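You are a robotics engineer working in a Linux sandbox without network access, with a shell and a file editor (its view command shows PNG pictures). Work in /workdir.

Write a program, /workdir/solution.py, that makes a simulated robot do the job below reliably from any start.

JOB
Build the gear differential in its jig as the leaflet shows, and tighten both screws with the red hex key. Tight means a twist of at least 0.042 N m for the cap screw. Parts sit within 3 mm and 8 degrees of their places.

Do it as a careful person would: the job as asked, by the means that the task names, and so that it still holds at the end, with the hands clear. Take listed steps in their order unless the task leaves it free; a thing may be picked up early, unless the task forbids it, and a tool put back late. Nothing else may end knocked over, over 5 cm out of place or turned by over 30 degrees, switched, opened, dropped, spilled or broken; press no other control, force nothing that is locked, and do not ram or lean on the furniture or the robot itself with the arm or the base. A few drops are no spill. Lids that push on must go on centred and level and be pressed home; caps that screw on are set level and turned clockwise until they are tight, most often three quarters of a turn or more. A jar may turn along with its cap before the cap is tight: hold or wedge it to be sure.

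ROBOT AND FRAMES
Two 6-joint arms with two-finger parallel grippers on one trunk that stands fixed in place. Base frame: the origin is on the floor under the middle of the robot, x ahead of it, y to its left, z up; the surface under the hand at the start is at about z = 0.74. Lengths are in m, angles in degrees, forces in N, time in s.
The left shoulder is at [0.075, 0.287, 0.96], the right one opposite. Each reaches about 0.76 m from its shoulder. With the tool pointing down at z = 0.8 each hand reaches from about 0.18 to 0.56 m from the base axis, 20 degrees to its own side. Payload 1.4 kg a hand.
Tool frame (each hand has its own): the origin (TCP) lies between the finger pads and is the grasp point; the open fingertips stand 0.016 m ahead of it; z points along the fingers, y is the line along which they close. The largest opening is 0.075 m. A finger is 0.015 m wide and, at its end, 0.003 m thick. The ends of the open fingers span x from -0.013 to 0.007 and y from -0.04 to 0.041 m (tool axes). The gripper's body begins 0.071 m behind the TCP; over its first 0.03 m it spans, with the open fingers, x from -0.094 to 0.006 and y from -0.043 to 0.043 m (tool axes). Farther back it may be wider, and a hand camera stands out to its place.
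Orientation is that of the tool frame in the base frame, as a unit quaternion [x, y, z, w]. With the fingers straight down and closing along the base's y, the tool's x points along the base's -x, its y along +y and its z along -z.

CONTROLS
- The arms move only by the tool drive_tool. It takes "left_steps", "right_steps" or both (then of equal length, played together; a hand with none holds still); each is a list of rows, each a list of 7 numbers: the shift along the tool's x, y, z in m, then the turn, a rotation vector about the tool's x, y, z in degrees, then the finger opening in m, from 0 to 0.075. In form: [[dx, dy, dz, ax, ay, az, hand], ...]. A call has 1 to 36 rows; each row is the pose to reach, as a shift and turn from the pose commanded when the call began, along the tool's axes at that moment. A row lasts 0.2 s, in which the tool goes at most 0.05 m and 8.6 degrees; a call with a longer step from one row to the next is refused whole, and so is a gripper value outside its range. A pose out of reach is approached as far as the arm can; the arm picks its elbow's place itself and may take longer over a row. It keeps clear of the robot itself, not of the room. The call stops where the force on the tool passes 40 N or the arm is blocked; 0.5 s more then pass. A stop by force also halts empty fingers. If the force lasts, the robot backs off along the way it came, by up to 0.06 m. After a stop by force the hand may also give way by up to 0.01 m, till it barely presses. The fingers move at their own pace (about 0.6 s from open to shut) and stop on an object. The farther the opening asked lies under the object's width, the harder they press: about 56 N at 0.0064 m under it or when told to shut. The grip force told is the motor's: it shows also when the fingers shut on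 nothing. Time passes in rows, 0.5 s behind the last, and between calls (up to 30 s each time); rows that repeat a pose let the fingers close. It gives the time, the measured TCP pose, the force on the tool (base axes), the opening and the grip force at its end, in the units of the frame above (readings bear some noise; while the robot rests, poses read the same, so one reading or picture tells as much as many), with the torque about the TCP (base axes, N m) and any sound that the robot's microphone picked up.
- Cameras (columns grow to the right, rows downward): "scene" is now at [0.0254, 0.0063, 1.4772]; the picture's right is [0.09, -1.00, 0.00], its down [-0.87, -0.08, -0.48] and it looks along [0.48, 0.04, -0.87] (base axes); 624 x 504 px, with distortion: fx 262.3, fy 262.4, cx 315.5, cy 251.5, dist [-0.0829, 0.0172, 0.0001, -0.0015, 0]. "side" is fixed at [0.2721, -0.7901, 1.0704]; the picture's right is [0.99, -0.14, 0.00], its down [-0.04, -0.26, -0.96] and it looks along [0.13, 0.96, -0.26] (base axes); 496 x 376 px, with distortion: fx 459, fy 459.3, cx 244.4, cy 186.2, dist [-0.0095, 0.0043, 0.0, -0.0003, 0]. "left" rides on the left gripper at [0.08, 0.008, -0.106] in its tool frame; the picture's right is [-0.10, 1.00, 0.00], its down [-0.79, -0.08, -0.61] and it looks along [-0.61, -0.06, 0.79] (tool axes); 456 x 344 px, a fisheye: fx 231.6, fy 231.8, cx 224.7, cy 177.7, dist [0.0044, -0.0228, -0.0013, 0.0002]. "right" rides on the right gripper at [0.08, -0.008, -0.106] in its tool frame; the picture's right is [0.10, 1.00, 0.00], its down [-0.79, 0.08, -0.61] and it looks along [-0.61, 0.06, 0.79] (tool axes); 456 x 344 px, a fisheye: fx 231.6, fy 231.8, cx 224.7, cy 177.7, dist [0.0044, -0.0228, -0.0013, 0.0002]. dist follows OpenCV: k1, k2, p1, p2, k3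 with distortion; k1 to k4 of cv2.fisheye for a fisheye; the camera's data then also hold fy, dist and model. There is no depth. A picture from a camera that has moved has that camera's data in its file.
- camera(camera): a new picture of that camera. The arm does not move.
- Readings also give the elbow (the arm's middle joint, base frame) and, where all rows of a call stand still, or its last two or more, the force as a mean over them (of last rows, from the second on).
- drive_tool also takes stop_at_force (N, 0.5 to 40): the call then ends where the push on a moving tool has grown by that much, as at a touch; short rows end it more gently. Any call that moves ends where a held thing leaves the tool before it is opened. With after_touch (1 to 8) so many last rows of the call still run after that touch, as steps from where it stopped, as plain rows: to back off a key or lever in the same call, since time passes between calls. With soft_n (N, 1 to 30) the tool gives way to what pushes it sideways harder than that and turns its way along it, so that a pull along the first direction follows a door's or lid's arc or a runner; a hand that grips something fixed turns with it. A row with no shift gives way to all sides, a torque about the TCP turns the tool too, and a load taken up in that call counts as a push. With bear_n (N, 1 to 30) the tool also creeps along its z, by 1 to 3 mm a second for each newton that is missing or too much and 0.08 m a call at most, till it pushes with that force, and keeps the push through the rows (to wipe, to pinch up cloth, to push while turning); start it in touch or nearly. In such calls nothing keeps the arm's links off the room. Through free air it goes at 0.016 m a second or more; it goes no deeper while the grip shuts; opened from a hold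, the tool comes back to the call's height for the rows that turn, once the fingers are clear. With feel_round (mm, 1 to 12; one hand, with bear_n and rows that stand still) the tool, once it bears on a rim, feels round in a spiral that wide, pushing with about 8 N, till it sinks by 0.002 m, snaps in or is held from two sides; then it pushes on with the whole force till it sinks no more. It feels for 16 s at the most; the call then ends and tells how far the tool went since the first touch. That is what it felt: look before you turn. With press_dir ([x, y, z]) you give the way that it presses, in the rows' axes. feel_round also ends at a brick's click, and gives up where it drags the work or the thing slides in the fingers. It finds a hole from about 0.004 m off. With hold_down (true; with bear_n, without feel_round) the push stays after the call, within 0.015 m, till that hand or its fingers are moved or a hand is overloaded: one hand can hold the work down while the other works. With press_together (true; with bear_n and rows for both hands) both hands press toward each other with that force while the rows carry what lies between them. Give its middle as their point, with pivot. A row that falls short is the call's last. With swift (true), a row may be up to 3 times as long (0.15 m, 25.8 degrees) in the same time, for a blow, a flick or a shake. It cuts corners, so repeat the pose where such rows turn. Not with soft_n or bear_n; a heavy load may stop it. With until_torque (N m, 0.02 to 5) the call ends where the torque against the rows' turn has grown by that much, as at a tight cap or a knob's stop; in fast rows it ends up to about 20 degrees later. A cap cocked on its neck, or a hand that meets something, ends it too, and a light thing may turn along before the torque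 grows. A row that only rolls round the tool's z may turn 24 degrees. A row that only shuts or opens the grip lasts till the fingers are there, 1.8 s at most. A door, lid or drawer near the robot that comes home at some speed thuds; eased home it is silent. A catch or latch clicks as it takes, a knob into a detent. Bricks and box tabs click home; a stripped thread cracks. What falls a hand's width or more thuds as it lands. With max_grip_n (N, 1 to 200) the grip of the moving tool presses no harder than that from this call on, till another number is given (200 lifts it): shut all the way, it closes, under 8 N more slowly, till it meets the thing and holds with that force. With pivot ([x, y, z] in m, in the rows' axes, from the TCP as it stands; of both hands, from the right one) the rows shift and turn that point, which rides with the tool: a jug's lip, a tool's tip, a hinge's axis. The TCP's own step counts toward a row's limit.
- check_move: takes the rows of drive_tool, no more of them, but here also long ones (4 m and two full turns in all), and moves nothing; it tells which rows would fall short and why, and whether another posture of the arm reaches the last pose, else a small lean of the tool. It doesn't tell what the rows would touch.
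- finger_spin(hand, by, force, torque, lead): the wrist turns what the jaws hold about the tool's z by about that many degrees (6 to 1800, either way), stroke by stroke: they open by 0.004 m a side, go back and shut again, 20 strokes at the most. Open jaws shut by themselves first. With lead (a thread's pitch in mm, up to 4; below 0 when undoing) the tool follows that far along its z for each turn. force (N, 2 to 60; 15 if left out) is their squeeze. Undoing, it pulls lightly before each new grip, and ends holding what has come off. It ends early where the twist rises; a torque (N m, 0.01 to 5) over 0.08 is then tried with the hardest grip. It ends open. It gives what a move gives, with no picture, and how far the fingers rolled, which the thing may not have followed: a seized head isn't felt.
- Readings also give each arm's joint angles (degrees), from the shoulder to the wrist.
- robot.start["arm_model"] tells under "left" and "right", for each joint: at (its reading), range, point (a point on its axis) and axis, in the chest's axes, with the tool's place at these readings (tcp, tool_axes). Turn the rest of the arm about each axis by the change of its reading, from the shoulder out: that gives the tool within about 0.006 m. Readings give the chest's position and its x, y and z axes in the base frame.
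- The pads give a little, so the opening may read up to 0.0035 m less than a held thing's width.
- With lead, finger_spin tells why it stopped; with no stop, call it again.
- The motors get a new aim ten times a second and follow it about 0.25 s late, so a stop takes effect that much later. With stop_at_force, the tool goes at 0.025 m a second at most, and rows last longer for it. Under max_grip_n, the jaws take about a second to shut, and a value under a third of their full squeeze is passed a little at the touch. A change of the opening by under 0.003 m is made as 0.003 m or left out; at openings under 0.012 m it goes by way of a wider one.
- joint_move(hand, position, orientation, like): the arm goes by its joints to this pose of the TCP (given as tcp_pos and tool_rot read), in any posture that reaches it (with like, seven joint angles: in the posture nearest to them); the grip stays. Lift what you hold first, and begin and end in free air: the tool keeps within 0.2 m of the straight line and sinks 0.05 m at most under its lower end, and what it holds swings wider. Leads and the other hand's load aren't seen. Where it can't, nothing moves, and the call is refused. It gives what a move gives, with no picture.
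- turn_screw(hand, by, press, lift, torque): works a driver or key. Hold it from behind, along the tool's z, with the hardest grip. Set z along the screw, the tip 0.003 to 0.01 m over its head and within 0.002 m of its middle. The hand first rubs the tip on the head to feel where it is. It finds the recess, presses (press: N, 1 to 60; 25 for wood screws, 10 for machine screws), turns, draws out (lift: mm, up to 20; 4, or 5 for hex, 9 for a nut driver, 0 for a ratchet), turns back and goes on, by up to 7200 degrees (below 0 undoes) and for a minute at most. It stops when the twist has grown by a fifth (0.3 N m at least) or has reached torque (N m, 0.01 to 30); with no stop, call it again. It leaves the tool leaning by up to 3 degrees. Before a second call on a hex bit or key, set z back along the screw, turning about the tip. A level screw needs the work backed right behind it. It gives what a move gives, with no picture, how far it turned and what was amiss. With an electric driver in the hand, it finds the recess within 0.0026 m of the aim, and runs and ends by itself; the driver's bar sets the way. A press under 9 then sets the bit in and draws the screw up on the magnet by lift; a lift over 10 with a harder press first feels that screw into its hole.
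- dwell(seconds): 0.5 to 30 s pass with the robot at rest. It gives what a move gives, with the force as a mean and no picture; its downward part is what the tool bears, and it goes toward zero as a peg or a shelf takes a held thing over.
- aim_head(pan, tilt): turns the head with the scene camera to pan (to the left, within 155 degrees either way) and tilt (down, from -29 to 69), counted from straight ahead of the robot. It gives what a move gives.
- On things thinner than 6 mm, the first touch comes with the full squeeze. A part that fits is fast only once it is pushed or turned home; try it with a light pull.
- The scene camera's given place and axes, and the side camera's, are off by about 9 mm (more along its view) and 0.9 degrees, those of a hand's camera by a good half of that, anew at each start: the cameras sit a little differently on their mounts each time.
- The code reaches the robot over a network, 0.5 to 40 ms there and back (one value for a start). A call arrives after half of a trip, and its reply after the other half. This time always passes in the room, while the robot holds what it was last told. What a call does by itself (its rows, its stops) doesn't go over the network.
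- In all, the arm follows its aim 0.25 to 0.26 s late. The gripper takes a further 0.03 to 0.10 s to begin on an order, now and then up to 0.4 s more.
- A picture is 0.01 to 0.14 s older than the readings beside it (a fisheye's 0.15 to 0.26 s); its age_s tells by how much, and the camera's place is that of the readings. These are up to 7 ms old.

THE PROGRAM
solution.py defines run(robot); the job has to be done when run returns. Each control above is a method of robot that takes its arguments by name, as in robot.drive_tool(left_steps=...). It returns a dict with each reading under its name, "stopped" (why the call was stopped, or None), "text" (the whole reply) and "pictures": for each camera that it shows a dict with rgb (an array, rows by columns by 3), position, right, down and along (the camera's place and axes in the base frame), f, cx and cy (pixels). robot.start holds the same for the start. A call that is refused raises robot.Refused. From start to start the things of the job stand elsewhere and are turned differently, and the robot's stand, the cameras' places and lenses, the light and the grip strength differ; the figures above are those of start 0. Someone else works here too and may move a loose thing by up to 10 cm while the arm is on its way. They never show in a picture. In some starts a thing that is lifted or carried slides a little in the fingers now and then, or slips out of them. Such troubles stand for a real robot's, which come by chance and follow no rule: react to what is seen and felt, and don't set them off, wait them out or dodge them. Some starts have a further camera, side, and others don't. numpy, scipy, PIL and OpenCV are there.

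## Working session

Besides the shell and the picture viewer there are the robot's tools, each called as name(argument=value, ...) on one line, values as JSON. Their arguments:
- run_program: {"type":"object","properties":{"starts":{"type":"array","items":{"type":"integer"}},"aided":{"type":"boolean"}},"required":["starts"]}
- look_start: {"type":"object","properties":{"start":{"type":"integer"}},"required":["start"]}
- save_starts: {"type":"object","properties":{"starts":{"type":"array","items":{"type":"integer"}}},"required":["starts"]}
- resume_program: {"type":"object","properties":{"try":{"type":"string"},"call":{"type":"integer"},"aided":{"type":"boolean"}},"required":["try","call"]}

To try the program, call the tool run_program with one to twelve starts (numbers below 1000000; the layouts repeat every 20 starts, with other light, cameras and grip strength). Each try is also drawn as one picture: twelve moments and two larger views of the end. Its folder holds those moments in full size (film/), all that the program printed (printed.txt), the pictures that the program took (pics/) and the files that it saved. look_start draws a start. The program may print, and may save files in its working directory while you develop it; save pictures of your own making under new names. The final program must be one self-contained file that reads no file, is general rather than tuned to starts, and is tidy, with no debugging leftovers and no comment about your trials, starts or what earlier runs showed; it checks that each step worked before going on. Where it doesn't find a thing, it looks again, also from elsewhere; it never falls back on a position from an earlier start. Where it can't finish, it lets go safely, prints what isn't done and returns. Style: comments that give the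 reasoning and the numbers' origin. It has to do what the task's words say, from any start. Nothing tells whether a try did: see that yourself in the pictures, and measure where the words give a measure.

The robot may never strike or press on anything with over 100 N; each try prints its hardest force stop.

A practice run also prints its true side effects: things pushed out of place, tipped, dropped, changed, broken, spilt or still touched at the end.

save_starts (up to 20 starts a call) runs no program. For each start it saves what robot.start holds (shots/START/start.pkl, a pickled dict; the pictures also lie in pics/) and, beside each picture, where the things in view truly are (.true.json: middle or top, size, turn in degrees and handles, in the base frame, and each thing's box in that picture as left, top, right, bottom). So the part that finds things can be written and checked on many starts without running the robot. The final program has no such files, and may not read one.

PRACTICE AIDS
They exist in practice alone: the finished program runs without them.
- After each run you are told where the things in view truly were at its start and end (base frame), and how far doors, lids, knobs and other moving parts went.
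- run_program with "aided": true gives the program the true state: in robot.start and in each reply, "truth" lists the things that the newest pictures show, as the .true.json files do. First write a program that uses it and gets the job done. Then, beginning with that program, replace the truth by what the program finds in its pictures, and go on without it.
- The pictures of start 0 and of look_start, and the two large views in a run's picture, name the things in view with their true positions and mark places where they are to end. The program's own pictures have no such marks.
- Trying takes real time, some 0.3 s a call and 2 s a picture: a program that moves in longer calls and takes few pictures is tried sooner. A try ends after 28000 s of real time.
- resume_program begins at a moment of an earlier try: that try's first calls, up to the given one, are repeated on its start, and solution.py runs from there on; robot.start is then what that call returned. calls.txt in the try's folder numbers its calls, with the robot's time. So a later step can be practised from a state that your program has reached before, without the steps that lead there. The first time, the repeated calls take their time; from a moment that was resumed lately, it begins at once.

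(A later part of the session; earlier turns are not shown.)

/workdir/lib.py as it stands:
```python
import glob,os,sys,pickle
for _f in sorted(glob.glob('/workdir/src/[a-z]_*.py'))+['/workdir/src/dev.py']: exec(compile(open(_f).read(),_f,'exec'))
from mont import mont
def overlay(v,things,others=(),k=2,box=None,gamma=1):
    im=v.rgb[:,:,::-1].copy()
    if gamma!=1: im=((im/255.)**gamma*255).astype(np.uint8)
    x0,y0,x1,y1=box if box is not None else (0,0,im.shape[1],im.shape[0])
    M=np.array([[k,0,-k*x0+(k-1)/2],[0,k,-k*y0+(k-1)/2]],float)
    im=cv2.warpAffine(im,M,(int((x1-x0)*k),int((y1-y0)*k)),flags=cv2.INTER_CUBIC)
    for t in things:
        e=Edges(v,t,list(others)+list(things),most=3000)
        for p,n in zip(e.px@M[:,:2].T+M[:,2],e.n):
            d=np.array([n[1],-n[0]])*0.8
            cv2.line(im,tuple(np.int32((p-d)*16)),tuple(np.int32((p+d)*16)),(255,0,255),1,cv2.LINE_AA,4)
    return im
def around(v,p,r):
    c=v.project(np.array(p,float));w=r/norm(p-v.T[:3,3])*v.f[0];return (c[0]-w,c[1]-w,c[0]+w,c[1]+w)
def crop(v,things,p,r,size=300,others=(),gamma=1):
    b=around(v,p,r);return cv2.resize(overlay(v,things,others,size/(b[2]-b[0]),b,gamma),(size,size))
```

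```bash
cd /workdir; python3 ks.py 038_start134
```

```text
plan key right 7.49 [ 8. 37. 92. 46. -33. -83.] [ 8. 36. 90. 49. -33. -83.] 0.029 bend 78 77 lean 35 [ 0. 0. -4.] to [ 457. -190. 
crept 0.63 [ 1. -1.9 0.3] 680
observed [-0.7 -0.1 0.9 0.7 0.4 1.2] at point [-0.5 -0.5 0.9]
crept 2.94 [-1.7 8. 5.8] 692
observed [ 0.7 0.8 0.2 1.2 -1. 0.2] at point [0.1 0.1 0.3]
sweep first screw right [439. 379.]
1 a442/444 t-0.0 s0.1,1.8 hv0.9,0.6,3.4 rd-2.1,-1.3,-7.1 OFF -1.6,-0.6,-6.4 |   c15/-128/0 r79/-97/2
crept 3.97 [ -2.9 -2.8 -10.3] 596
observed [ -9.5 -10.4 0.4 -5. 4.4 0.2] at point [-7.2 -7.9 1.7]
crept 1.04 [-0.6 -0.7 -1. ] 681
observed [ 0.3 -1. 0.3 -0.4 -0.3 0.1] at point [ 0.1 -0.8 0.3]
sweep first screw right [439. 379.]
2 a442/442 t-0.0 s0.1,1.8 hv0.8,0.5,2.5 rd-0.3,1.6,-1.4 OFF 1.1,2.5,-0.7 |   c15/-128/0 r76/-99/1
3 a442/446 t-0.7 s0.0,0.0 hv0.3,0.4,3.3 rd-0.8,-0.6,-1.0 OFF -0.8,0.8,0.1 |   c15/-128/0 r73/-96/0
crept 0.98 [-0.4 -0.5 -0.1] 679
4 a430/433 t-0.6 s0.0,0.0 hv0.6,0.3,3.4 rd-0.4,-0.6,-3.4 OFF 0.2,0.6,-2.4 | -2.5,-0.8,0.3 lag 0.8 c15/169/0 r74/-159/0
5 a440/441 t-0.6 s0.2,0.5 hv0.7,0.2,2.9 rd-1.4,0.3,-3.2 OFF 0.1,1.0,-2.7 | -2.3,-1.3,-0.1 lag 0.5 c14/105/0 r76/-160/0
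6 a440/439 t-0.7 s0.2,0.8 hv0.5,0.4,0.9 rd0.8,-0.1,-1.2 OFF 2.1,0.1,-0.2 |   c14/105/0 r75/-102/0
7 a440/442 t-0.8 s0.2,0.8 hv0.4,0.5,1.2 rd-0.8,0.7,-3.7 OFF 0.1,1.1,-2.6 | -2.1,-0.4,0.5 lag 0.9 c14/43/0 r76/-159/1
8 a438/439 t-0.9 s0.0,1.0 hv0.3,0.5,1.7 rd-1.6,1.0,-3.3 OFF 0.2,0.7,-2.5 | -2.1,-0.3,0.1 lag 0.7 c14/-16/0 r73/-160/0
9 a438/438 t-1.0 s0.2,0.8 hv0.5,0.5,2.9 rd0.2,-0.3,-1.0 OFF 1.5,-0.0,-0.2 |   c14/-16/0 r74/-103/1
10 a438/437 t-1.0 s0.2,0.8 hv0.4,0.6,2.8 rd-1.4,1.3,-3.5 OFF 0.4,1.0,-2.7 | -2.4,-0.5,0.4 lag 0.4 c14/-75/0 r77/-161/1
11 a440/441 t-1.1 s0.2,1.0 hv0.2,0.4,1.8 rd-0.6,0.4,-3.3 OFF 0.3,1.1,-2.6 | -1.7,-0.6,0.3 lag 0.6 c14/-137/0 r74/-159/0
12 a440/444 t-1.2 s0.2,1.0 hv0.5,0.5,1.8 rd-0.9,0.9,-3.6 OFF 0.3,1.1,-2.5 | -1.6,-0.6,0.5 lag 0.7 c17/161/4 r71/-160/1
13 a438/440 t-1.3 s0.2,1.0 hv0.3,0.9,1.6 rd-1.2,0.8,-1.4 OFF -0.5,-0.3,-0.3 |   c14/-143/0 r77/-101/0
14 a438/439 t-1.4 s0.2,1.0 hv0.4,0.6,3.2 rd-0.5,1.2,-3.7 OFF 0.4,1.3,-2.5 | -1.6,0.1,0.4 lag 0.8 c18/162/6 r72/-159/1
15 a438/438 t-1.5 s0.2,1.2 hv0.4,0.3,1.2 rd-0.4,2.2,-3.7 OFF 0.6,1.5,-2.5 | -1.8,0.2,0.4 lag 0.5 c18/160/5 r71/-160/0
16 a440/440 t-1.5 s0.5,1.2 hv0.6,0.5,2.1 rd-0.3,0.7,-1.2 OFF 0.4,-0.8,-0.1 |   c14/-140/0 r77/-101/1
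17 a440/443 t-1.5 s0.5,1.2 hv0.3,0.5,2.5 rd-0.6,1.2,-2.5 OFF 0.4,1.5,-1.4 | -1.2,0.2,-0.7 lag 0.7 c18/161/7 r72/-160/1
18 a438/439 t-1.3 s0.5,1.5 hv0.3,0.2,1.9 rd-0.0,1.2,-1.3 OFF 0.5,-0.5,-0.2 |   c14/-142/0 r79/-102/0
19 a438/436 t-1.3 s0.5,1.5 hv0.6,0.6,0.7 rd0.1,1.5,-3.5 OFF 0.8,1.7,-2.8 | -1.3,0.2,0.2 lag 0.8 c18/161/7 r72/-159/1
20 a440/439 t-1.5 s0.5,1.5 hv0.6,0.7,3.2 rd-0.9,1.4,-1.0 OFF -1.4,-0.1,-0.4 |   c14/-139/0 r82/-102/1
21 a440/438 t-1.5 s0.5,1.5 hv0.5,0.5,2.7 rd0.0,0.8,-3.5 OFF 0.0,1.7,-2.5 | -0.8,0.1,0.2 lag 0.7 c14/161/0 r79/-159/1
22 a440/439 t-1.6 s0.2,1.8 hv0.4,0.4,2.0 rd-0.0,2.4,-0.9 OFF 1.8,1.4,-0.2 |   c14/161/0 r73/-102/1
23 a440/439 t-1.7 s0.2,1.8 hv0.2,0.6,2.7 rd-1.0,1.6,-3.4 OFF 0.4,1.8,-2.5 | -1.2,-0.8,0.1 lag 0.9 c19/102/7 r73/-159/1
24 a440/441 t-1.7 s0.2,1.8 hv0.3,0.3,2.0 rd-0.1,1.4,-1.2 OFF 0.5,0.3,-0.2 |   c14/160/0 r75/-100/0
25 a440/437 t-1.8 s0.2,1.8 hv0.5,0.5,2.7 rd-1.8,2.9,-3.5 OFF 0.4,2.1,-2.6 | -1.4,-0.3,0.4 lag 0.5 c14/101/0 r76/-160/0
26 a440/441 t-1.8 s0.5,2.0 hv0.5,0.4,3.2 rd-0.3,2.3,-0.7 OFF -0.7,2.6,-0.0 |   c14/101/0 r79/-101/1
27 a440/439 t-1.9 s0.5,2.0 hv0.6,0.3,2.4 rd-0.5,1.8,-3.6 OFF 0.5,2.4,-2.6 | -1.2,-0.8,0.4 lag 0.8 c14/41/0 r79/-159/1
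28 a440/442 t-1.9 s0.5,2.0 hv0.5,0.4,1.6 rd0.5,1.5,-3.5 OFF 0.4,2.3,-2.6 | -0.6,-1.0,-0.1 lag 0.9 c16/-17/4 r71/-159/1
29 a438/437 t-2.0 s0.5,2.3 hv0.7,0.4,1.8 rd-0.0,1.6,-3.5 OFF 0.6,2.3,-2.6 | -1.1,-1.2,-0.1 lag 0.6 c13/-77/0 r78/-159/0
30 a440/441 t-2.1 s0.5,2.3 hv0.5,0.4,3.1 rd-0.1,2.8,-3.2 OFF 0.6,3.1,-2.7 |   c13/-77/0 r77/-101/1
crept 1.77 [-1.4 -1.6 -4. ] 677
observed [-4.7 -4.8 -2.1 -2.8 2.6 0.2] at point [-3.5 -3.5 -1.7]
crept 0.76 [-0.7 0.8 -1.1] 689
crept 1.42 [-0.4 -0.2 -2.5] 685
observed [-0.6 2.8 0.6 1.9 0.3 -0.1] at point [-0.4 1.9 0.6]
sweep first screw right [466. 346.]
crept 0.82 [ 0. -0.5 0.5] 692
31 a440/441 t-2.0 s0.0,1.8 hv0.8,0.9,3.1 rd0.1,2.7,-0.6 OFF -0.5,3.8,0.4 |   c13/-77/0 r76/-101/2
32 a440/442 t-1.7 s0.5,2.3 hv0.7,0.2,1.9 rd0.7,2.0,-1.3 OFF 0.7,3.1,-0.1 |   c13/-77/0 r75/-100/3
33 a440/439 t-1.7 s0.5,2.0 hv0.3,0.3,2.9 rd-1.0,2.7,-1.1 OFF -0.4,2.7,0.1 |   c13/-77/0 r77/-102/3
34 a440/440 t-1.6 s0.5,2.0 hv0.6,0.4,2.7 rd0.2,2.1,-1.5 OFF 0.7,2.5,-0.0 |   c13/-77/0 r72/-101/3
35 a438/440 t-1.7 s0.5,1.8 hv0.3,0.2,3.8 rd-2.3,-1.3,-7.8 OFF -2.9,-0.7,-6.8 |   c13/-78/0 r77/-102/4
crept 2.11 [-0.5 -3.8 -6.2] 693
observed [-5.6 -5.9 -1.4 -4.3 4.1 0. ] at point [-3.9 -4.1 -0.8]
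crept 3.07 [-2.3 -2.7 -9.8] 722
observed [-1.8 -6. -0.5 -3.6 1. 0.1] at point [-1.4 -4.4 0.4]
sweep first screw right [439. 379.]
crept 2.69 [-2. -2.8 -6.5] 778
crept 0.95 [-0.4 -0.4 -2.5] 861
observed [ -1.4 -14.1 -1.4 -9.4 1. -0.3] at point [ -1.4 -14.1 -1.4]
crept 1.03 [1.1 0.7 2.3] 757
the key does not sit right; trying again
strokes [120. 120. 120. 120. 120. 120.] [np.float64(8.3), np.float64(8.7)] False
plan key left 8.3 [-44. 61. 64. -1. 40. 31.] [-44. 58. 65. 0. 39. 30.] 0.029 bend 50 51 lean 60 [ 0. 0. -4.] to [ 457. -190. 758.]
observed [ 6.2 -4.1 1. -3.6 -4.9 -0.7] at point [ 3. -1.8 1.6]
observed [-0.1 0.1 0.5 0.1 0. 0.3] at point [-0.1 0.1 0.5]
sweep first screw left [209. 89.]
36 a198/199 t-2.0 s0.0,1.8 hv1.0,-1.1,3.9 rd-2.3,2.1,-3.1 OFF -0.9,3.2,-1.4 |   c13/-78/0 r76/20/1
observed [ 0.8 -0.4 -0.5 -0.4 -0.6 -0.1] at point [ 0.5 -0.2 -0.5]
observed [-0.4 0.2 0.1 0.2 0.2 -0. ] at point [-0.3 0.1 0.1]
sweep first screw left [209. 89.]
37 a198/200 t-2.0 s0.0,1.8 hv0.9,-1.0,4.4 rd-1.4,2.4,-3.3 OFF -0.5,2.2,-1.9 |   c13/-77/0 r75/21/2
DEV ABORT
Traceback (most recent call last):
```

```bash
cd /workdir; python3 ks.py 038_start129 | cut -c1-150 | sed 's/ hv[^ ]* rd[^ ]*//'
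```

```text
plan key left 8.76 [-35. 67. 51. 14. 40. 31.] [-35. 66. 50. 16. 40. 31.] 0.029 bend 37 37 lean 60 [ 0. 0. -4.] to [ 520. -125. 758
observed [ 1. -0.6 -0.1 -0.9 -0.6 0.3] at point [ 0.6 0. -0. ]
observed [-0.8 -0.1 0.4 -0.1 0.6 0.9] at point [-0.5 -0. 0.4]
sweep first screw left [219. 99.]
1 a222/223 t-0.0 s0.0,1.8 OFF -0.8,1.3,-1.4 |   c15/-33/0 r73/40/1
2 a222/222 t-1.4 s0.0,0.0 OFF 0.4,0.2,-1.4 | -0.8,1.1,-0.6 lag 1.1 c14/-163/0 r75/-79/1
3 a220/220 t-1.3 s0.2,0.0 OFF -0.1,-0.7,-0.2 |   c18/-163/5 r72/37/3
4 a220/221 t-1.3 s0.2,0.2 OFF 0.3,0.3,-2.7 | -0.1,0.4,0.8 lag 1.4 c14/75/0 r75/-79/1
5 a220/220 t-1.6 s0.2,0.2 OFF -0.1,-0.7,-0.1 |   c14/75/0 r76/38/2
6 a220/220 t-1.6 s0.2,0.2 OFF 0.5,0.5,-2.5 | -0.2,-0.4,0.8 lag 1.1 c14/-45/0 r74/-80/1
7 a220/221 t-1.8 s0.5,0.5 OFF 1.1,0.9,-2.4 | -0.5,-0.9,0.4 lag 1.2 c14/-165/0 r75/-79/1
8 a220/220 t-1.9 s0.8,0.5 OFF 0.6,0.2,0.0 |   c14/-165/0 r75/38/2
9 a220/221 t-1.9 s0.8,0.8 OFF 0.8,2.5,-0.1 |   c14/-165/0 r76/39/2
10 a220/221 t-1.9 s0.8,0.8 OFF 1.7,1.3,-2.3 | -0.6,-2.2,0.6 lag 1.3 c13/76/0 r75/-78/2
11 a218/218 t-2.0 s1.2,1.0 OFF 1.2,1.4,-0.0 |   c13/76/0 r74/36/3
12 a218/219 t-2.0 s1.2,1.0 OFF 0.4,2.1,0.1 |   c13/76/0 r73/37/1
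13 a218/219 t-1.9 s1.2,1.0 OFF 2.6,1.7,-2.3 |   c13/76/0 r75/36/2
observed [-1.6 0.8 -1.1 0.4 1.3 0.2] at point [-0.9 0.6 -1.2]
observed [-0.2 -0.2 0.2 -0.2 0.3 0.4] at point [-0. -0.1 0.2]
sweep first screw left [219. 99.]
14 a218/219 t-1.2 s-0.0,1.8 OFF -0.5,2.0,-1.5 |   c13/76/0 r75/37/2
15 a218/218 t-2.7 s1.2,1.0 OFF 1.1,1.0,-2.6 | -0.4,-1.0,0.9 lag 1.1 c13/-44/0 r74/-80/1
16 a220/221 t-2.9 s1.0,1.0 OFF 1.2,1.2,-2.4 | -0.6,-1.7,0.6 lag 1.0 c13/-165/0 r73/-81/1
17 a218/219 t-3.0 s1.2,1.0 OFF 1.6,1.3,-2.3 | -0.9,-2.0,0.5 lag 1.0 c13/76/0 r72/-80/1
18 a218/218 t-3.2 s1.2,1.2 OFF 1.7,1.5,-2.1 | -0.7,-2.3,0.4 lag 0.9 c12/-43/0 r72/-81/1
19 a220/221 t-3.2 s1.5,1.2 OFF 1.8,1.7,-2.1 | -0.1,-2.9,0.8 lag 1.1 c12/-165/0 r72/-81/1
20 a218/219 t-3.3 s1.5,1.5 OFF 1.9,1.9,-2.0 | -1.5,-3.5,0.9 lag 1.1 c12/76/0 r72/-81/1
21 a218/219 t-3.3 s1.8,1.8 OFF 2.4,2.2,-2.0 |   c16/75/6 r70/36/2
observed [-2.2 1. -1.4 0.1 0.6 0.1] at point [-1.9 0.9 -1.4]
observed [-0.2 0. 0. -0.1 0.3 0.4] at point [-0.1 0.1 0. ]
sweep first screw left [219. 99.]
22 a218/218 t-2.6 s-0.0,1.8 OFF 0.2,2.9,-1.7 |   c12/59/0 r74/35/2
observed [-0.2 0.3 -0.3 -0. -0. 0.1] at point [-0.2 0.3 -0.3]
observed [0.2 0.1 0.1 0. 0.1 0.4] at point [0.2 0.1 0.1]
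sweep first screw left [222. 102.]
23 a218/219 t-2.6 s-0.0,1.8 OFF 0.4,3.0,-1.8 |   c12/59/0 r72/35/2
observed [-0.5 0.4 -0.6 0.1 0.3 0.2] at point [-0.3 0.3 -0.6]
observed [ 0.2 -0.3 0.4 -0.2 0.1 0.3] at point [ 0.3 -0.2 0.4]
sweep first screw left [222. 102.]
24 a218/218 t-2.6 s-0.0,1.8 OFF -0.1,1.7,-1.9 |   c12/59/0 r72/34/1
25 a218/218 t-4.1 s1.8,1.8 OFF 2.0,1.3,-0.3 |   c12/59/0 r72/34/2
26 a218/219 t-4.2 s1.5,2.0 OFF 1.8,3.1,-0.3 |   c12/59/0 r74/35/1
27 a218/219 t-4.3 s1.2,1.8 OFF 1.7,2.0,-0.3 |   c12/59/0 r72/35/1
28 a218/219 t-4.3 s1.0,1.2 OFF 0.4,0.7,-2.5 | -0.7,-1.2,1.0 lag 1.2 c12/-56/0 r72/-78/1
29 a222/222 t-4.5 s0.5,0.8 OFF 0.8,1.0,-2.4 | 0.5,-1.9,0.4 lag 1.0 c12/-174/0 r70/-79/1
crept 0.65 [1.2 0.6 2.8] 469
30 a222/222 t-4.7 s0.8,1.0 OFF 1.1,0.1,-0.1 |   c12/-174/0 r71/38/2
31 a222/222 t-4.7 s0.8,1.0 OFF 0.9,-0.4,0.1 |   c12/-174/0 r71/38/2
32 a222/223 t-4.6 s0.5,1.0 OFF 1.1,1.5,-2.3 | -1.0,-2.4,0.9 lag 0.9 c11/68/0 r71/-81/1
33 a220/220 t-4.7 s0.8,1.2 OFF 1.4,1.5,-2.1 | -1.0,-2.6,0.3 lag 1.0 c11/-49/0 r70/-81/1
34 a222/222 t-4.8 s1.0,1.2 OFF 1.8,1.9,-2.3 | -1.1,-3.3,0.7 lag 0.9 c11/-170/0 r72/-82/0
35 a222/222 t-4.9 s1.5,1.5 OFF 1.4,0.8,0.2 |   c11/-170/0 r73/38/2
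36 a222/222 t-4.8 s1.5,1.8 OFF 2.3,2.1,-2.3 |   c11/-169/0 r71/38/2
observed [-2.2 0.9 -0.9 0.2 0.5 0. ] at point [-1.9 0.8 -0.9]
observed [-0.1 -0. 0. -0.1 0.2 0.2] at point [0. 0. 0.]
sweep first screw left [222. 102.]
37 a222/222 t-3.8 s-0.0,1.8 OFF -0.5,2.5,-1.5 |   c11/-169/0 r72/38/2
38 a222/223 t-5.3 s1.5,1.8 OFF 1.9,2.8,-0.1 |   c11/-169/0 r71/38/1
39 a222/222 t-5.3 s1.5,1.5 OFF 0.8,0.9,-2.5 | -0.3,-1.0,0.4 lag 1.4 c11/71/0 r71/-82/0
40 a222/222 t-5.5 s1.0,1.0 OFF 1.0,1.0,-2.3 | 0.6,-1.5,0.7 lag 1.5 c12/-40/3 r65/-80/1
41 a222/223 t-5.6 s1.0,1.0 OFF 0.7,0.5,0.1 |   c10/-39/0 r70/38/1
42 a222/223 t-5.5 s1.0,1.2 OFF 0.7,1.8,0.1 |   c10/-39/0 r72/39/1
43 a220/221 t-5.4 s1.0,1.0 OFF 0.9,1.9,-0.0 |   c10/-39/0 r70/36/2
44 a220/221 t-5.4 s1.0,1.0 OFF 1.1,2.4,-0.1 |   c10/-39/0 r69/36/2
45 a220/220 t-5.5 s1.0,1.0 OFF 1.0,0.6,-0.1 |   c10/-39/0 r69/36/2
46 a222/223 t-5.5 s1.2,1.0 OFF 1.8,1.4,-1.2 |   c10/-39/0 r71/38/2
observed [-1.2 0.4 -0.4 0. 0.3 0. ] at point [-1. 0.4 -0.4]
observed [-0.1 0.1 -0.1 -0. 0.2 0. ] at point [-0. 0.1 -0.1]
sweep first screw left [222. 102.]
DEV ABORT
Traceback (most recent call last):
```

```bash
cd /workdir; python3 ks.py 038_start126 | cut -c1-150 | sed 's/ hv[^ ]* rd[^ ]*//';  python3 ks.py 038_start138 | cut -c1-150 | sed 's/ hv[^ ]* rd[^ ]*//' | head -48
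```

```text
plan key left 9.49 [-39. 61. 63. 2. 33. 24.] [-39. 60. 62. 4. 33. 24.] 0.045 bend 50 49 lean 60 [ 0. -0. -4.] to [ 504. -149. 758.
observed [-1.6 -0.6 -0.2 -1.5 1.1 0.3] at point [-0.9 0.4 -0.3]
crept 0.86 [-3.5 3. -0.7] 455
observed [-0.9 0.9 0.2 0.8 0.6 0.2] at point [-0.6 0.5 0.3]
sweep first screw left [217. 97.]
1 a220/221 t-0.0 s0.0,1.8 OFF -0.9,1.1,-2.1 |   c15/17/0 r75/41/2
2 a220/221 t-1.5 s0.0,0.0 OFF -0.4,0.0,-2.7 | 0.5,0.6,0.4 lag 0.8 c14/-111/0 r73/-81/1
3 a218/218 t-1.8 s-0.2,0.0 OFF -0.5,-0.7,-0.4 |   c14/-111/0 r76/38/2
4 a216/216 t-1.9 s-0.2,0.0 OFF -0.7,-0.9,-0.3 |   c14/-111/0 r74/36/2
5 a216/217 t-1.9 s-0.2,0.2 OFF 0.2,0.5,-2.5 | -0.9,-0.6,0.6 lag 0.9 c14/130/0 r74/-81/1
6 a218/219 t-2.1 s0.0,0.2 OFF 0.2,0.1,-0.2 |   c14/130/0 r74/39/1
7 a216/217 t-2.2 s0.0,0.5 OFF 0.9,0.9,-2.4 | -1.4,-1.3,0.5 lag 0.7 c14/9/0 r73/-82/1
8 a216/217 t-2.3 s0.5,0.8 OFF 1.3,1.1,-2.2 | -1.4,-1.6,-0.1 lag 0.8 c14/-112/0 r72/-81/2
9 a216/217 t-2.4 s0.8,0.8 OFF 1.0,0.2,0.1 |   c14/-112/0 r72/37/2
10 a216/216 t-2.4 s0.8,1.0 OFF 0.8,1.9,-0.0 |   c14/-112/0 r73/36/3
11 a216/217 t-2.4 s0.8,1.0 OFF 1.6,2.5,-0.1 |   c14/-112/0 r74/37/2
12 a216/216 t-2.4 s0.8,1.0 OFF 0.4,1.4,0.1 |   c14/-112/0 r74/36/3
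13 a216/216 t-2.3 s1.0,0.8 OFF 0.1,1.9,0.0 |   c14/-112/0 r74/36/3
14 a216/216 t-2.3 s1.0,0.8 OFF 1.0,1.5,-0.2 |   c14/-112/0 r75/37/4
observed [-1.5 1.1 -0.8 0.6 1.1 -0.1] at point [-0.9 0.8 -0.9]
observed [-0.5 0.5 0.3 0.3 0.4 0. ] at point [-0.2 0.3 0.3]
sweep first screw left [217. 97.]
15 a216/216 t-1.0 s0.0,1.8 OFF 0.2,3.0,-2.0 |   c14/-112/0 r78/36/2
observed [ 0.2 0.4 -0.5 0.1 -0.3 0.1] at point [ 0. 0.4 -0.5]
observed [-0.3 0. 0.3 -0. 0.3 -0.1] at point [-0.1 0. 0.3]
sweep first screw left [219. 99.]
16 a216/216 t-1.0 s0.0,1.8 OFF -0.4,1.9,-2.2 |   c14/-112/0 r75/36/2
17 a216/217 t-2.5 s1.0,0.8 OFF -0.4,1.9,-0.7 |   c14/-112/0 r76/37/1
18 a216/215 t-2.6 s1.0,0.8 OFF 1.2,0.7,-0.3 |   c14/-112/0 r75/35/2
19 a218/218 t-2.7 s0.5,0.5 OFF 1.3,0.2,-0.4 |   c14/-112/0 r74/38/2
20 a212/213 t-2.8 s0.5,0.8 OFF 1.0,0.1,-0.5 |   c14/-112/0 r74/33/2
21 a222/223 t-2.9 s0.5,1.0 OFF 0.7,-0.1,-0.2 |   c14/-112/0 r73/43/2
22 a210/210 t-3.0 s0.5,1.0 OFF 0.4,0.7,-0.2 |   c14/-112/0 r75/30/3
23 a222/222 t-3.0 s1.0,1.2 OFF 0.9,0.8,-0.1 |   c14/-112/0 r76/42/2
24 a208/208 t-3.0 s1.2,1.2 OFF 1.2,1.2,-0.1 |   c14/-112/0 r75/28/3
observed [-1.2 0.9 -0.3 0.4 0.5 0.1] at point [-1. 0.7 -0.3]
observed [-0.1 -0.1 0.4 -0.2 0.4 0.2] at point [0.1 0. 0.4]
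sweep first screw left [219. 99.]
25 a222/223 t-1.0 s0.0,1.8 OFF 0.2,2.9,-4.3 |   c14/-111/0 r75/43/0
observed [-0.4 0.5 -0.6 0. -0.2 0.1] at point [-0.6 0.4 -0.6]
observed [ 0.3 -0.3 0.7 -0.2 0.1 -0.1] at point [ 0.3 -0.2 0.7]
sweep first screw left [219. 99.]
26 a222/221 t-1.0 s0.0,1.8 OFF -0.3,1.9,-1.8 |   c14/-111/0 r75/41/2
27 a222/222 t-2.5 s0.2,0.8 OFF 0.1,1.2,-0.2 |   c14/-111/0 r73/42/1
28 a202/204 t-2.5 s0.2,0.2 OFF 0.4,0.1,-0.2 |   c14/-111/0 r74/24/1
29 a222/223 t-2.6 s-0.2,0.0 OFF -0.5,0.1,-0.1 |   c14/-111/0 r73/42/2
30 a222/223 t-2.6 s1.5,1.0 OFF 0.6,3.3,-2.6 |   c14/-111/0 r74/43/2
observed [-0.8 0.7 -0.5 0.3 0.4 -0.1] at point [-0.6 0.5 -0.5]
observed [ 0.1 -0.3 0.5 -0.3 0.3 0.2] at point [ 0.2 -0.1 0.5]
sweep first screw left [219. 99.]
31 a222/223 t-1.0 s0.0,1.8 OFF -0.3,2.6,-4.1 |   c14/-111/0 r75/43/1
observed [ 0.7 0.1 -0.8 0. -0.3 0. ] at point [ 0.5 0.1 -0.8]
observed [-0.1 -0.2 0.4 -0.3 0.2 0.3] at point [ 0.1 -0.1 0.4]
sweep first screw left [219. 99.]
32 a222/223 t-1.0 s0.0,1.8 OFF -1.0,2.6,-2.0 |   c14/-111/0 r75/42/1
observed [-0.6 0.5 -0.4 0. -0.1 0. ] at point [-0.7 0.5 -0.4]
DEV ABORT
Traceback (most recent call last):
plan key right 7.59 [ -4. 45. 78. 57. -36. -96.] [ -4. 44. 76. 60. -36. -96.] 0.029 bend 64 62 lean 35 [ 0. 0. -4.] to [ 518. -266
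observed [-1. -1.1 1.5 -0.1 0.2 -0.6] at point [-0.9 -1.1 1.5]
observed [ 0.3 0. 0.6 0.3 -0.8 0.5] at point [-0.1 -0.1 0.6]
sweep first screw right [454. 334.]
1 a458/459 t-0.0 s-0.0,1.8 OFF 0.3,0.5,-1.1 |   c15/-87/0 r71/-81/2
2 a458/459 t-1.1 s0.0,0.0 OFF 0.3,0.6,-0.1 |   c15/-87/0 r72/-81/1
crept 1.40 [-0.5 -1.4 -1. ] 538
crept 1.32 [-1. -0.9 -4.1] 557
observed [-6.8 -3.8 -2.7 -2.6 4.6 -0.1] at point [-4.3 -2.4 -2.4]
observed [ 0.2 -0. -0. 0. -0.2 0.2] at point [ 0.1 -0. 0. ]
sweep first screw right [452. 332.]
crept 0.92 [-0.6 -1. -1.3] 547
3 a438/439 t-1.1 s0.0,0.0 OFF 0.3,0.2,0.4 |   c15/-87/0 r73/-101/1
crept 3.71 [-2.3 -3.7 -7.8] 551
crept 2.24 [-0.7 1.1 -3.3] 614
observed [-15.9 -9.1 -2.7 -5.7 9.8 -0.1] at point [-10.3 -5.8 -2.6]
crept 0.66 [-0.5 -1. -1.9] 538
observed [-0.1 -0.3 0.1 -0.1 -0.1 0.2] at point [-0.1 -0.2 0.1]
sweep first screw right [452. 332.]
crept 3.22 [-2.2 -4.8 -7.5] 531
crept 2.85 [-0.9 0.4 -5.3] 614
observed [-16.2 -9.7 -4.4 -6.3 10.3 0.2] at point [-10.5 -6.3 -3.3]
crept 1.22 [-0.8 -1.7 -2.9] 546
observed [-0. -0.2 -0.3 -0.2 -0. 0.2] at point [-0. -0.1 -0.3]
sweep first screw right [449. 329.]
crept 3.33 [-1.9 -4.2 -6.4] 541
crept 2.69 [-0.9 0.3 -5.1] 609
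observed [-16. -8.7 -4.4 -5.8 10.5 0.2] at point [-10.2 -5.5 -3.6]
observed [-0. -0.2 0.1 -0. -0.1 0.1] at point [-0.1 -0.1 0.1]
sweep first screw right [449. 329.]
crept 3.16 [-2.3 -4.9 -8.6] 530
crept 2.72 [-0.4 1.3 -3.1] 626
observed [-15.6 -8.8 -3.1 -5.7 9.9 -0. ] at point [-9.6 -5.3 -3.3]
crept 0.61 [-0.4 -0.7 -0.9] 534
observed [-0. -0.1 0. 0. -0. 0.1] at point [-0. -0.1 0. ]
sweep first screw right [449. 329.]
crept 2.27 [-0.7 -2.5 -1.7] 531
crept 2.67 [ 0.2 2.3 -0.3] 581
observed [-3. -1.5 -0.9 -0.9 2. -0. ] at point [-1.9 -1. -0.9]
observed [ 0.1 -0.1 0.1 0. -0.1 0.2] at point [ 0. -0.1 0.1]
sweep first screw right [449. 329.]
crept 2.62 [-0.9 -3.2 -2.5] 528
crept 2.47 [-0.3 1.5 -2. ] 584
observed [-6.3 -3.4 -1.6 -2. 3.9 0. ] at point [-4.1 -2.2 -1.5]
crept 0.63 [-0. -1. -0.7] 535
observed [ 0.1 -0. -0.1 -0. -0.1 0.2] at point [ 0.1 0. -0.1]
sweep first screw right [449. 329.]
crept 2.35 [-0.6 -2.6 -1.4] 531
```

```bash
cd /workdir; cat show.py | head -40; grep -n -B3 -A3 "crept" runs/038_start138/out.txt | cut -c1-170 | sed -n 1,75p
```

```text
"""show.py run ids|all|a-b [-r radius_mm (0: whole picture)] [-n no overlay] [-s size] [-c cols] [-t thing]"""
from lib import *
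import argparse
a=argparse.ArgumentParser();a.add_argument('run');a.add_argument('ids',nargs='*');a.add_argument('-r',type=float,default=45);a.add_argument('-n',action='store_true')
a.add_argument('-s',type=int,default=320);a.add_argument('-c',type=int,default=4);a.add_argument('-t');a.add_argument('-o',default='view/a.png');a.add_argument('-b',action='store_true');a.add_argument('-g',type=float,default=0.8);a.add_argument('-z',type=float,default=0);a=a.parse_args()
d=glob.glob('runs/%s*'%a.run)[0];have=sorted(int(os.path.basename(f)[:4]) for f in glob.glob(d+'/v/*.pkl'))
ids=[]
for s in a.ids or ['0-99999']:
    lo,hi=(s.split('-')*2)[:2];ids+=[i for i in have if int(lo)<=i<=int(hi)]
ims=[]
for i in ids:
    v,th,wanted,tool=dev_load(d+'/v/%04d.pkl'%i);T={t.name:t for t in th}
    for plain in([True,False] if a.b else [a.n]):
        draw=[] if plain else th+v.own[:1]+[t for t in v.own if 'fingers' in t.name]
        if a.r==0: im=overlay(v,draw,k=a.s/320,box=(0,0,456,270),gamma=a.g)
        else:
            n=a.t or (wanted[0] if wanted else 'jig');im=crop(v,draw,(T[n].centre() if n in T else T['jig'].centre())+a.z*1e-3*Z,a.r*1e-3,a.s,gamma=a.g)
        cv2.putText(im,str(i),(3,14),0,0.5,(0,0,255),1);ims.append(im)
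mont(ims,a.o,1,a.c);print(ids)
655-   misses 2 run 0.00
656-    truth [('cap', 0.815, -87.0, 0), ('red', 0.872, -81.0, 1)]
657- look 449 right jig 0.90|ring 0.65|gear board 0.88 
658:   crept 1.40 [-0.5 -1.4 -1. ] 538
659-   misses 3 run 0.00
660-    truth [('cap', 0.815, -87.0, 0), ('red', 0.872, -104.0, 1)]
661- look 451 right jig 0.87|gear board 0.91|ring 0.77|case 0.38 
662:   crept 1.32 [-1.  -0.9 -4.1] 557
663- look 453 left gear board 0.92|flange board 0.93|jig 0.71|key 0.86 [-2.6 -1.9 -3.3 -2.6  4.7 -0.2] v3.9 m3 
664- look 454 right jig 0.87|gear board 0.91|ring 0.74|case 0.48 
665-   observed [-6.8 -3.8 -2.7 -2.6  4.6 -0.1] at point [-4.3 -2.4 -2.4]
--
669-   observed [ 0.2 -0.  -0.   0.  -0.2  0.2] at point [ 0.1 -0.   0. ]
670-sweep first screw right [452. 332.]
671- look 463 right jig 0.90|ring 0.66|gear board 0.88 
672:   crept 0.92 [-0.6 -1.  -1.3] 547
673-  settle gives up 2 [-0.02 -0.   -0.45  1.07  0.76 -0.76]
674- look 467 right jig 0.90|ring 0.67|gear board 0.87 
675- feel  438  439 top -1.1 shift [0. 0. 0.] hover [0.5 0.3 2.7] read [-0.3 -0.5 -1.5] off [0.3 0.2 0.4] drift [0.1 0.1 0. ]
676-   misses 4 run 0.00
677-    truth [('cap', 0.815, -87.0, 0), ('red', 0.873, -101.0, 1)]
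678- look 470 right jig 0.67|ring 0.69|gear board 0.89 
679:   crept 3.71 [-2.3 -3.7 -7.8] 551
680-   misses 5 run 0.00
681-    truth [('cap', 0.815, -87.0, 0), ('red', 0.874, -120.0, 1)]
682- look 472 right jig 0.78|gear board 0.91|ring 0.76|case 0.60 
683:   crept 2.24 [-0.7  1.1 -3.3] 614
684- look 474 left gear board 0.93|flange board 0.96|jig 0.74|key 0.75 [-7.3 -5.2 -4.2 -5.8  9.7 -0.2] v3.6 m11 
685- look 475 right jig 0.78|gear board 0.91|ring 0.76|case 0.59 
686-   observed [-15.9  -9.1  -2.7  -5.7   9.8  -0.1] at point [-10.3  -5.8  -2.6]
687- look 478 right jig 0.91|ring 0.73|gear board 0.89 
688:   crept 0.66 [-0.5 -1.  -1.9] 538
689- look 480 left gear board 0.95|jig 0.70|flange board 0.98|key 0.59 [-0.4 -0.8 -0.7 -0.2 -0.3  0.3] v1.1 m3 
690- look 481 right jig 0.90|ring 0.67|gear board 0.87 
691-   observed [-0.1 -0.3  0.1 -0.1 -0.1  0.2] at point [-0.1 -0.2  0.1]
692-sweep first screw right [452. 332.]
693- look 484 right jig 0.74|ring 0.72|gear board 0.89 
694:   crept 3.22 [-2.2 -4.8 -7.5] 531
695-   misses 6 run 0.00
696-    truth [('cap', 0.815, -87.0, 0), ('red', 0.874, -120.0, 1)]
697- look 486 right jig 0.78|gear board 0.91|ring 0.75|case 0.59 
698:   crept 2.85 [-0.9  0.4 -5.3] 614
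699- look 488 left gear board 0.93|flange board 0.91|jig 0.70|key 0.77 [-7.4 -4.7 -5.2 -6.3 10.3  0.1] v3.7 m13 
700- look 489 right jig 0.75|gear board 0.92|ring 0.75|case 0.57 
701-   observed [-16.2  -9.7  -4.4  -6.3  10.3   0.2] at point [-10.5  -6.3  -3.3]
702- look 492 right jig 0.90|ring 0.70|gear board 0.91 
703:   crept 1.22 [-0.8 -1.7 -2.9] 546
704- look 494 left gear board 0.96|jig 0.68|flange board 0.98|key 0.52 [ 0.1 -0.3 -1.  -0.3 -0.1  0.2] v1.1 m1 
705- look 495 right jig 0.88|ring 0.69|gear board 0.89 
706-   observed [-0.  -0.2 -0.3 -0.2 -0.   0.2] at point [-0.  -0.1 -0.3]
707-sweep first screw right [449. 329.]
708- look 498 right jig 0.81|ring 0.70|gear board 0.89 
709:   crept 3.33 [-1.9 -4.2 -6.4] 541
710-   misses 7 run 0.00
711-    truth [('cap', 0.815, -87.0, 0), ('red', 0.874, -120.0, 1)]
712- look 500 right jig 0.78|gear board 0.91|ring 0.74|case 0.70 
713:   crept 2.69 [-0.9  0.3 -5.1] 609
714- look 502 left gear board 0.94|flange board 0.95|jig 0.72|key 0.75 [-7.  -4.5 -5.5 -5.8 10.5  0.1] v3.6 m13 
715- look 503 right jig 0.77|gear board 0.91|ring 0.76|case 0.62 
716-   observed [-16.   -8.7  -4.4  -5.8  10.5   0.2] at point [-10.2  -5.5  -3.6]
--
720-   observed [-0.  -0.2  0.1 -0.  -0.1  0.1] at point [-0.1 -0.1  0.1]
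721-sweep first screw right [449. 329.]
722- look 512 right jig 0.78|ring 0.69|gear board 0.89 
723:   crept 3.16 [-2.3 -4.9 -8.6] 530
724-   misses 8 run 0.00
725-    truth [('cap', 0.815, -87.0, 0), ('red', 0.873, -120.0, 1)]
726- look 514 right jig 0.76|gear board 0.92|ring 0.76|case 0.50 
727:   crept 2.72 [-0.4  1.3 -3.1] 626
728- look 516 left gear board 0.94|flange board 0.96|jig 0.75|key 0.71 [-6.9 -4.8 -4.6 -5.8  9.9 -0.1] v3.5 m11 
729- look 517 right jig 0.75|gear board 0.92|ring 0.76|case 0.55 
730-   observed [-15.6  -8.8  -3.1  -5.7   9.9  -0. ] at point [-9.6 -5.3 -3.3]
731- look 520 right jig 0.90|ring 0.69|gear board 0.87 
732- look 522 left gear board 0.95|jig 0.70|flange board 0.98|key 0.56 [ 0.2 -0.4 -0.3 -0.  -0.   0.2] v1.1 m0 
733- look 523 right jig 0.92|ring 0.67|gear board 0.89 
```

```bash
cd /workdir; python3 show.py 038_start138 467 470 472 481 484 486 -r 0 -n -s 400 -c 3
```

```text
[467, 470, 472, 481, 484, 486]
```

View /workdir/view/a.png

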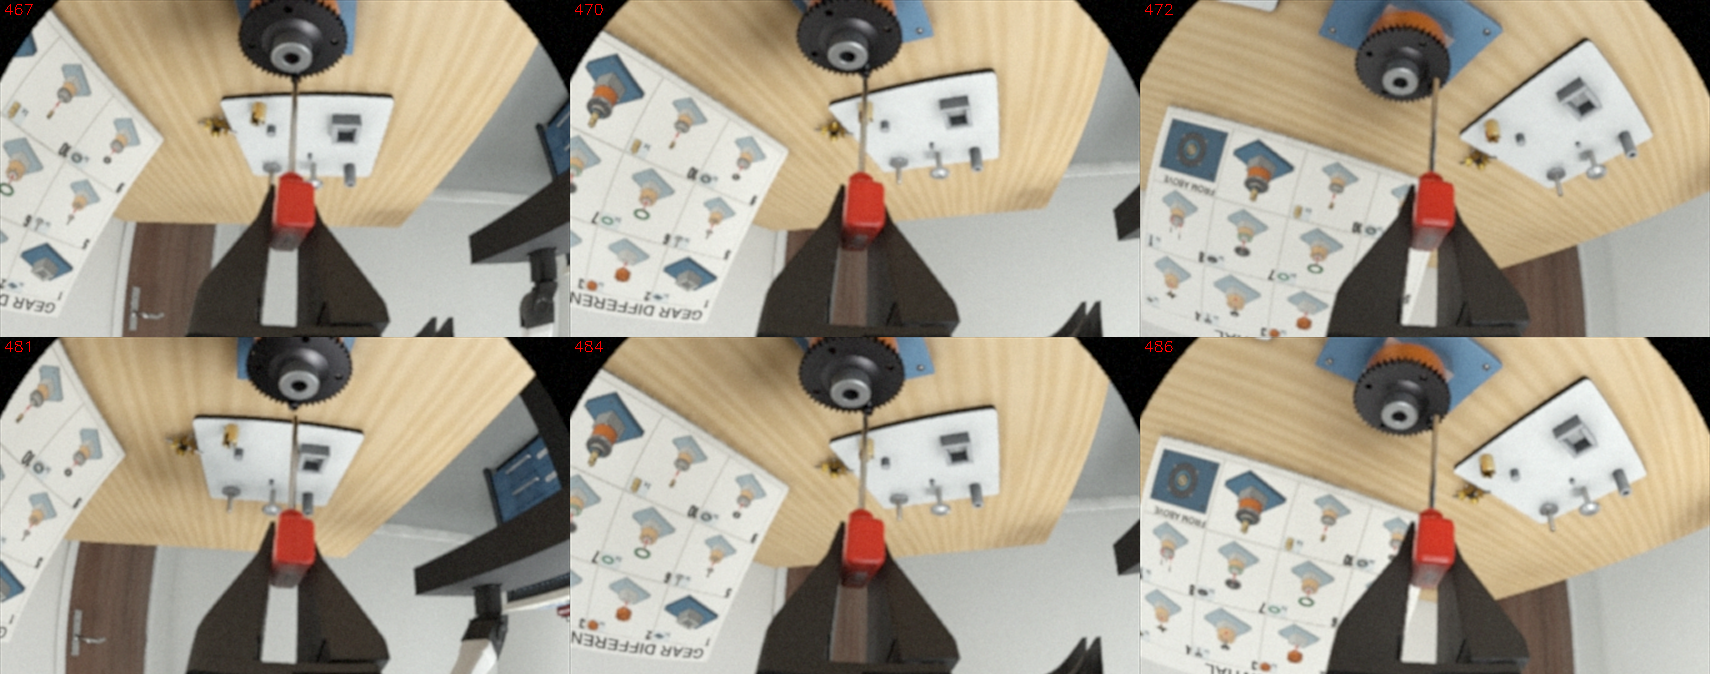

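```bash
cd /workdir; for s in 122 123 125 133 139; do echo "== $s"; python3 ks.py 038_start$s | sed 's/ hv[^ ]* rd[^ ]*//' > /tmp/k.txt; grep "plan key\|^1 a\|sweep\|crept\|STUCK\|trying" /tmp/k.txt | cut -c1-125; echo "stuck: $(grep -cE 'c[0-9]+/-?[0-9]+/[2-9]' /tmp/k.txt)"; grep -E "lag" /tmp/k.txt | sed -E 's/.*OFF ([^ ]*) \| ([^ ]*) lag ([^ ]*).*/\1|\2|\3/' | tr '\n' ' '; echo; done
```

```text
== 122
plan key right 3.5 [ -4. 28. 106. 47. 5. 87.] [ -4. 27. 104. 50. 4. 87.] 0.029 bend 92 90 lean 5 [ 0. 0. -4.] to [ 414. -305.
sweep first screw right [314. 134.]
1 a318/320 t-0.0 s0.0,1.8 OFF -0.6,2.1,-1.2 |   c15/-180/0 r74/142/2
crept 2.85 [ 0.2 2.3 -2. ] 869
sweep first screw right [314. 134.]
crept 1.47 [-0.3 1.2 -2.7] 857
sweep first screw right [312. 132.]
crept 0.95 [-0.7 1.7 -1.2] 853
stuck: 0
-0.5,1.0,-2.2|0.7,-3.1,1.0|0.5 -0.6,1.0,-2.6|0.8,-2.9,0.9|0.5 -0.6,1.0,-1.4|0.8,-2.5,0.1|0.5 -1.1,0.5,-2.9|1.4,-1.9,1.1|0.4 -0.4,0.3,-2.9|0.9,-2.0,1.0|0.3 -0.4,0.2,-2.7|0.8,-2.1,1.0|0.3 -0.4,0.3,-2.7|0.9,-2.2,1.2|0.3 -0.4,0.2,-2.8|1.2,-2.5,0.9|0.3 -0.8,0.3,-2.8|1.4,-2.4,0.7|0.3 -0.5,0.2,-2.9|1.2,-2.3,0.8|0.3 -0.6,0.1,-2.8|1.5,-2.2,1.0|0.4 -0.4,-0.0,-2.6|1.2,-1.8,1.1|0.6 -0.2,0.5,-2.3|2.9,-0.7,0.0|1.9 
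== 123
plan key right 3.76 [ 7. 28. 104. 48. -10. -79.] [ 7. 28. 103. 51. -10. -79.] 0.029 bend 91 89 lean 10 [ 0. 0. -4.] to [ 414.
crept 0.74 [ 1.4 -2. -1. ] 759
sweep first screw right [492. 312.]
1 a494/496 t-0.0 s-0.1,1.8 OFF 0.1,0.3,-1.9 |   c15/-63/0 r74/-45/1
the key has slipped out; trying again
the key can't be made out; trying again
stuck: 2
0.2,-0.0,-1.4|-0.3,-1.2,0.1|0.4 -0.0,-0.1,-1.9|0.1,-1.5,0.8|0.4 -0.1,-0.1,-2.3|0.2,-1.4,0.7|0.5 -0.3,0.0,-2.5|0.0,-1.4,0.8|0.2 -0.3,0.2,-2.5|0.4,-1.9,0.3|0.4 -0.2,0.8,-2.6|0.2,-1.5,0.7|0.3 -0.2,0.9,-2.5|0.5,-1.3,-0.7|0.5 -0.3,0.9,-2.5|1.2,-2.2,0.9|0.6 -0.5,0.6,-2.5|0.8,-1.7,0.6|0.5 -0.5,0.7,-2.6|1.3,-1.8,0.5|0.5 -0.5,0.8,-2.6|1.3,-2.3,0.4|0.6 -0.6,0.8,-2.7|0.9,-1.7,0.9|0.9 -0.8,0.9,-1.4|2.7,-1.0,0.1|1.8 
== 125
plan key right 3.75 [-6. 37. 88. 49. 9. 78.] [-6. 37. 86. 52. 9. 78.] 0.029 bend 75 73 lean 10 [ 0. 0. -4.] to [ 476. -317. 7
sweep first screw right [302. 122.]
1 a304/306 t-0.0 s0.0,1.8 OFF -1.7,1.2,-0.9 |   c15/-47/0 r78/128/1
the key has slipped out; trying again
plan key right 11.72 [ 29. 37. 117. 40. -12. 30.] [ 49. 40. 108. 44. 2. -10.] 0.071 bend 104 95 lean 70 [-3. -0. 13.] to [293
crept 1.27 [0. 0.6 9.9] 948
plan key right 9.8 [ 44. 21. 136. 13. -9. -35.] [ 47. 24. 130. 19. -4. -33.] 0.071 bend 122 116 lean 80 [ 0. 0. 13.] to [278.
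plan key right 10.27 [ 43. 22. 134. 13. -10. -36.] [ 47. 24. 129. 19. -4. -33.] 0.071 bend 120 116 lean 80 [ 0. 0. 13.] to [2
no grip on the key; trying again
plan key right 9.84 [ 44. 21. 135. 13. -9. -35.] [ 47. 24. 130. 19. -4. -33.] 0.071 bend 121 116 lean 80 [ 0. 0. 13.] to [278
stuck: 0
0.2,0.3,-2.3|-1.5,-0.1,1.0|0.5 -0.1,0.3,-2.3|-1.5,0.0,1.4|0.6 -0.0,0.5,-2.4|-1.4,-0.6,1.9|0.4 -0.4,0.5,-2.3|-1.1,-0.7,1.3|0.4 -0.5,0.4,-1.4|-1.1,-0.8,0.8|0.4 0.3,1.0,-2.5|-1.6,-1.1,1.0|0.2 -0.2,0.3,-3.0|-1.4,-0.9,1.6|0.3 -0.2,0.6,-2.9|-1.3,-1.4,1.3|0.4 -0.4,0.7,-3.0|-0.9,-1.7,1.4|0.3 -0.3,0.6,-2.8|-0.8,-1.3,1.3|0.5 -0.4,0.8,-2.9|-1.0,-1.5,1.5|0.5 -0.6,0.9,-2.7|-0.6,-1.6,1.5|0.5 -0.5,0.9,-2.8|3.3,-2.7,1.7|1.3 
== 133
plan key right 3.76 [ 8. 25. 110. 47. -9. -84.] [ 8. 24. 109. 50. -9. -84.] 0.029 bend 96 95 lean 10 [ 0. 0. -4.] to [ 398. -
crept 0.75 [ 0.1 -0.8 -2.2] 767
sweep first screw right [492. 312.]
1 a494/497 t-0.0 s0.0,1.8 OFF -0.3,0.8,-2.7 |   c15/156/0 r74/-41/2
sweep first screw right [492. 312.]
stuck: 2
-0.2,0.6,-1.9|-0.3,-2.4,0.5|0.5 -0.7,0.2,-2.6|-0.5,-1.6,0.5|0.6 -0.9,0.3,-2.7|-0.1,-2.1,0.5|0.4 -0.8,0.3,-2.7|-0.2,-1.3,0.8|0.5 -0.9,-0.1,-1.4|-0.4,0.5,-0.7|0.2 -0.8,-0.4,-2.5|0.5,-0.3,0.5|0.4 -0.9,-0.4,-2.6|0.9,-0.1,0.4|0.4 -1.0,-0.3,-2.6|0.7,-0.7,0.5|0.4 -1.2,-0.2,-2.6|1.4,-0.7,0.6|0.4 -1.2,-0.2,-2.7|0.9,-0.4,0.7|0.5 -1.3,-0.1,-2.7|0.9,-0.6,0.4|0.3 -1.4,0.0,-2.7|1.1,-0.5,0.7|0.5 -1.4,-0.1,-2.7|2.8,-0.5,0.5|1.1 -1.2,0.1,-1.4|3.1,-0.6,-1.2|1.8 
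== 139
plan key right 5.06 [ 19. 18. 118. 33. -21. -73.] [ 19. 17. 116. 36. -21. -73.] 0.029 bend 104 103 lean 20 [ 0. 0. -4.] to [ 
sweep first screw right [469. 349.]
1 a472/475 t-0.0 s-0.0,1.8 OFF -1.9,1.4,-1.0 |   c15/-103/0 r78/-65/1
crept 0.91 [0.5 0.9 2.9] 669
stuck: 0
1.0,-0.9,-2.3|-3.2,0.7,-0.9|0.6 0.9,-0.8,-2.6|-3.2,1.0,-0.3|0.7 0.9,-0.6,-2.5|-2.8,0.7,-0.2|0.5 0.9,-0.7,-2.4|-2.6,0.8,-0.6|0.5 0.8,-0.4,-2.7|-2.2,0.7,-0.4|0.7 0.9,-0.3,-2.6|-2.4,0.4,0.1|0.8 0.7,-0.1,-2.6|-2.3,0.5,-1.0|0.7 0.7,-0.0,-2.7|-2.2,0.4,-0.4|0.7 0.6,0.1,-2.7|-2.0,0.2,-0.5|0.5 0.5,0.2,-2.7|-1.5,0.4,-0.2|0.6 0.6,0.4,-2.5|-1.4,-0.1,-0.0|0.5 0.6,0.5,-2.6|-1.3,-0.3,-0.0|0.6 0.5,0.8,-2.8|-1.1,-0.6,0.3|0.6 0.4,1.1,-2.6|-0.8,-0.9,-0.1|0.3 0.3,1.3,-2.7|-0.8,-1.1,-0.2|0.4 0.3,1.7,-2.7|-0.3,-1.2,-0.2|0.4 0.1,1.2,-2.6|-0.4,-1.1,0.0|0.5 -0.2,1.5,-2.7|-0.1,-1.4,0.2|0.6 -0.1,1.5,-2.5|1.3,-0.2,-0.1|2.0 
```

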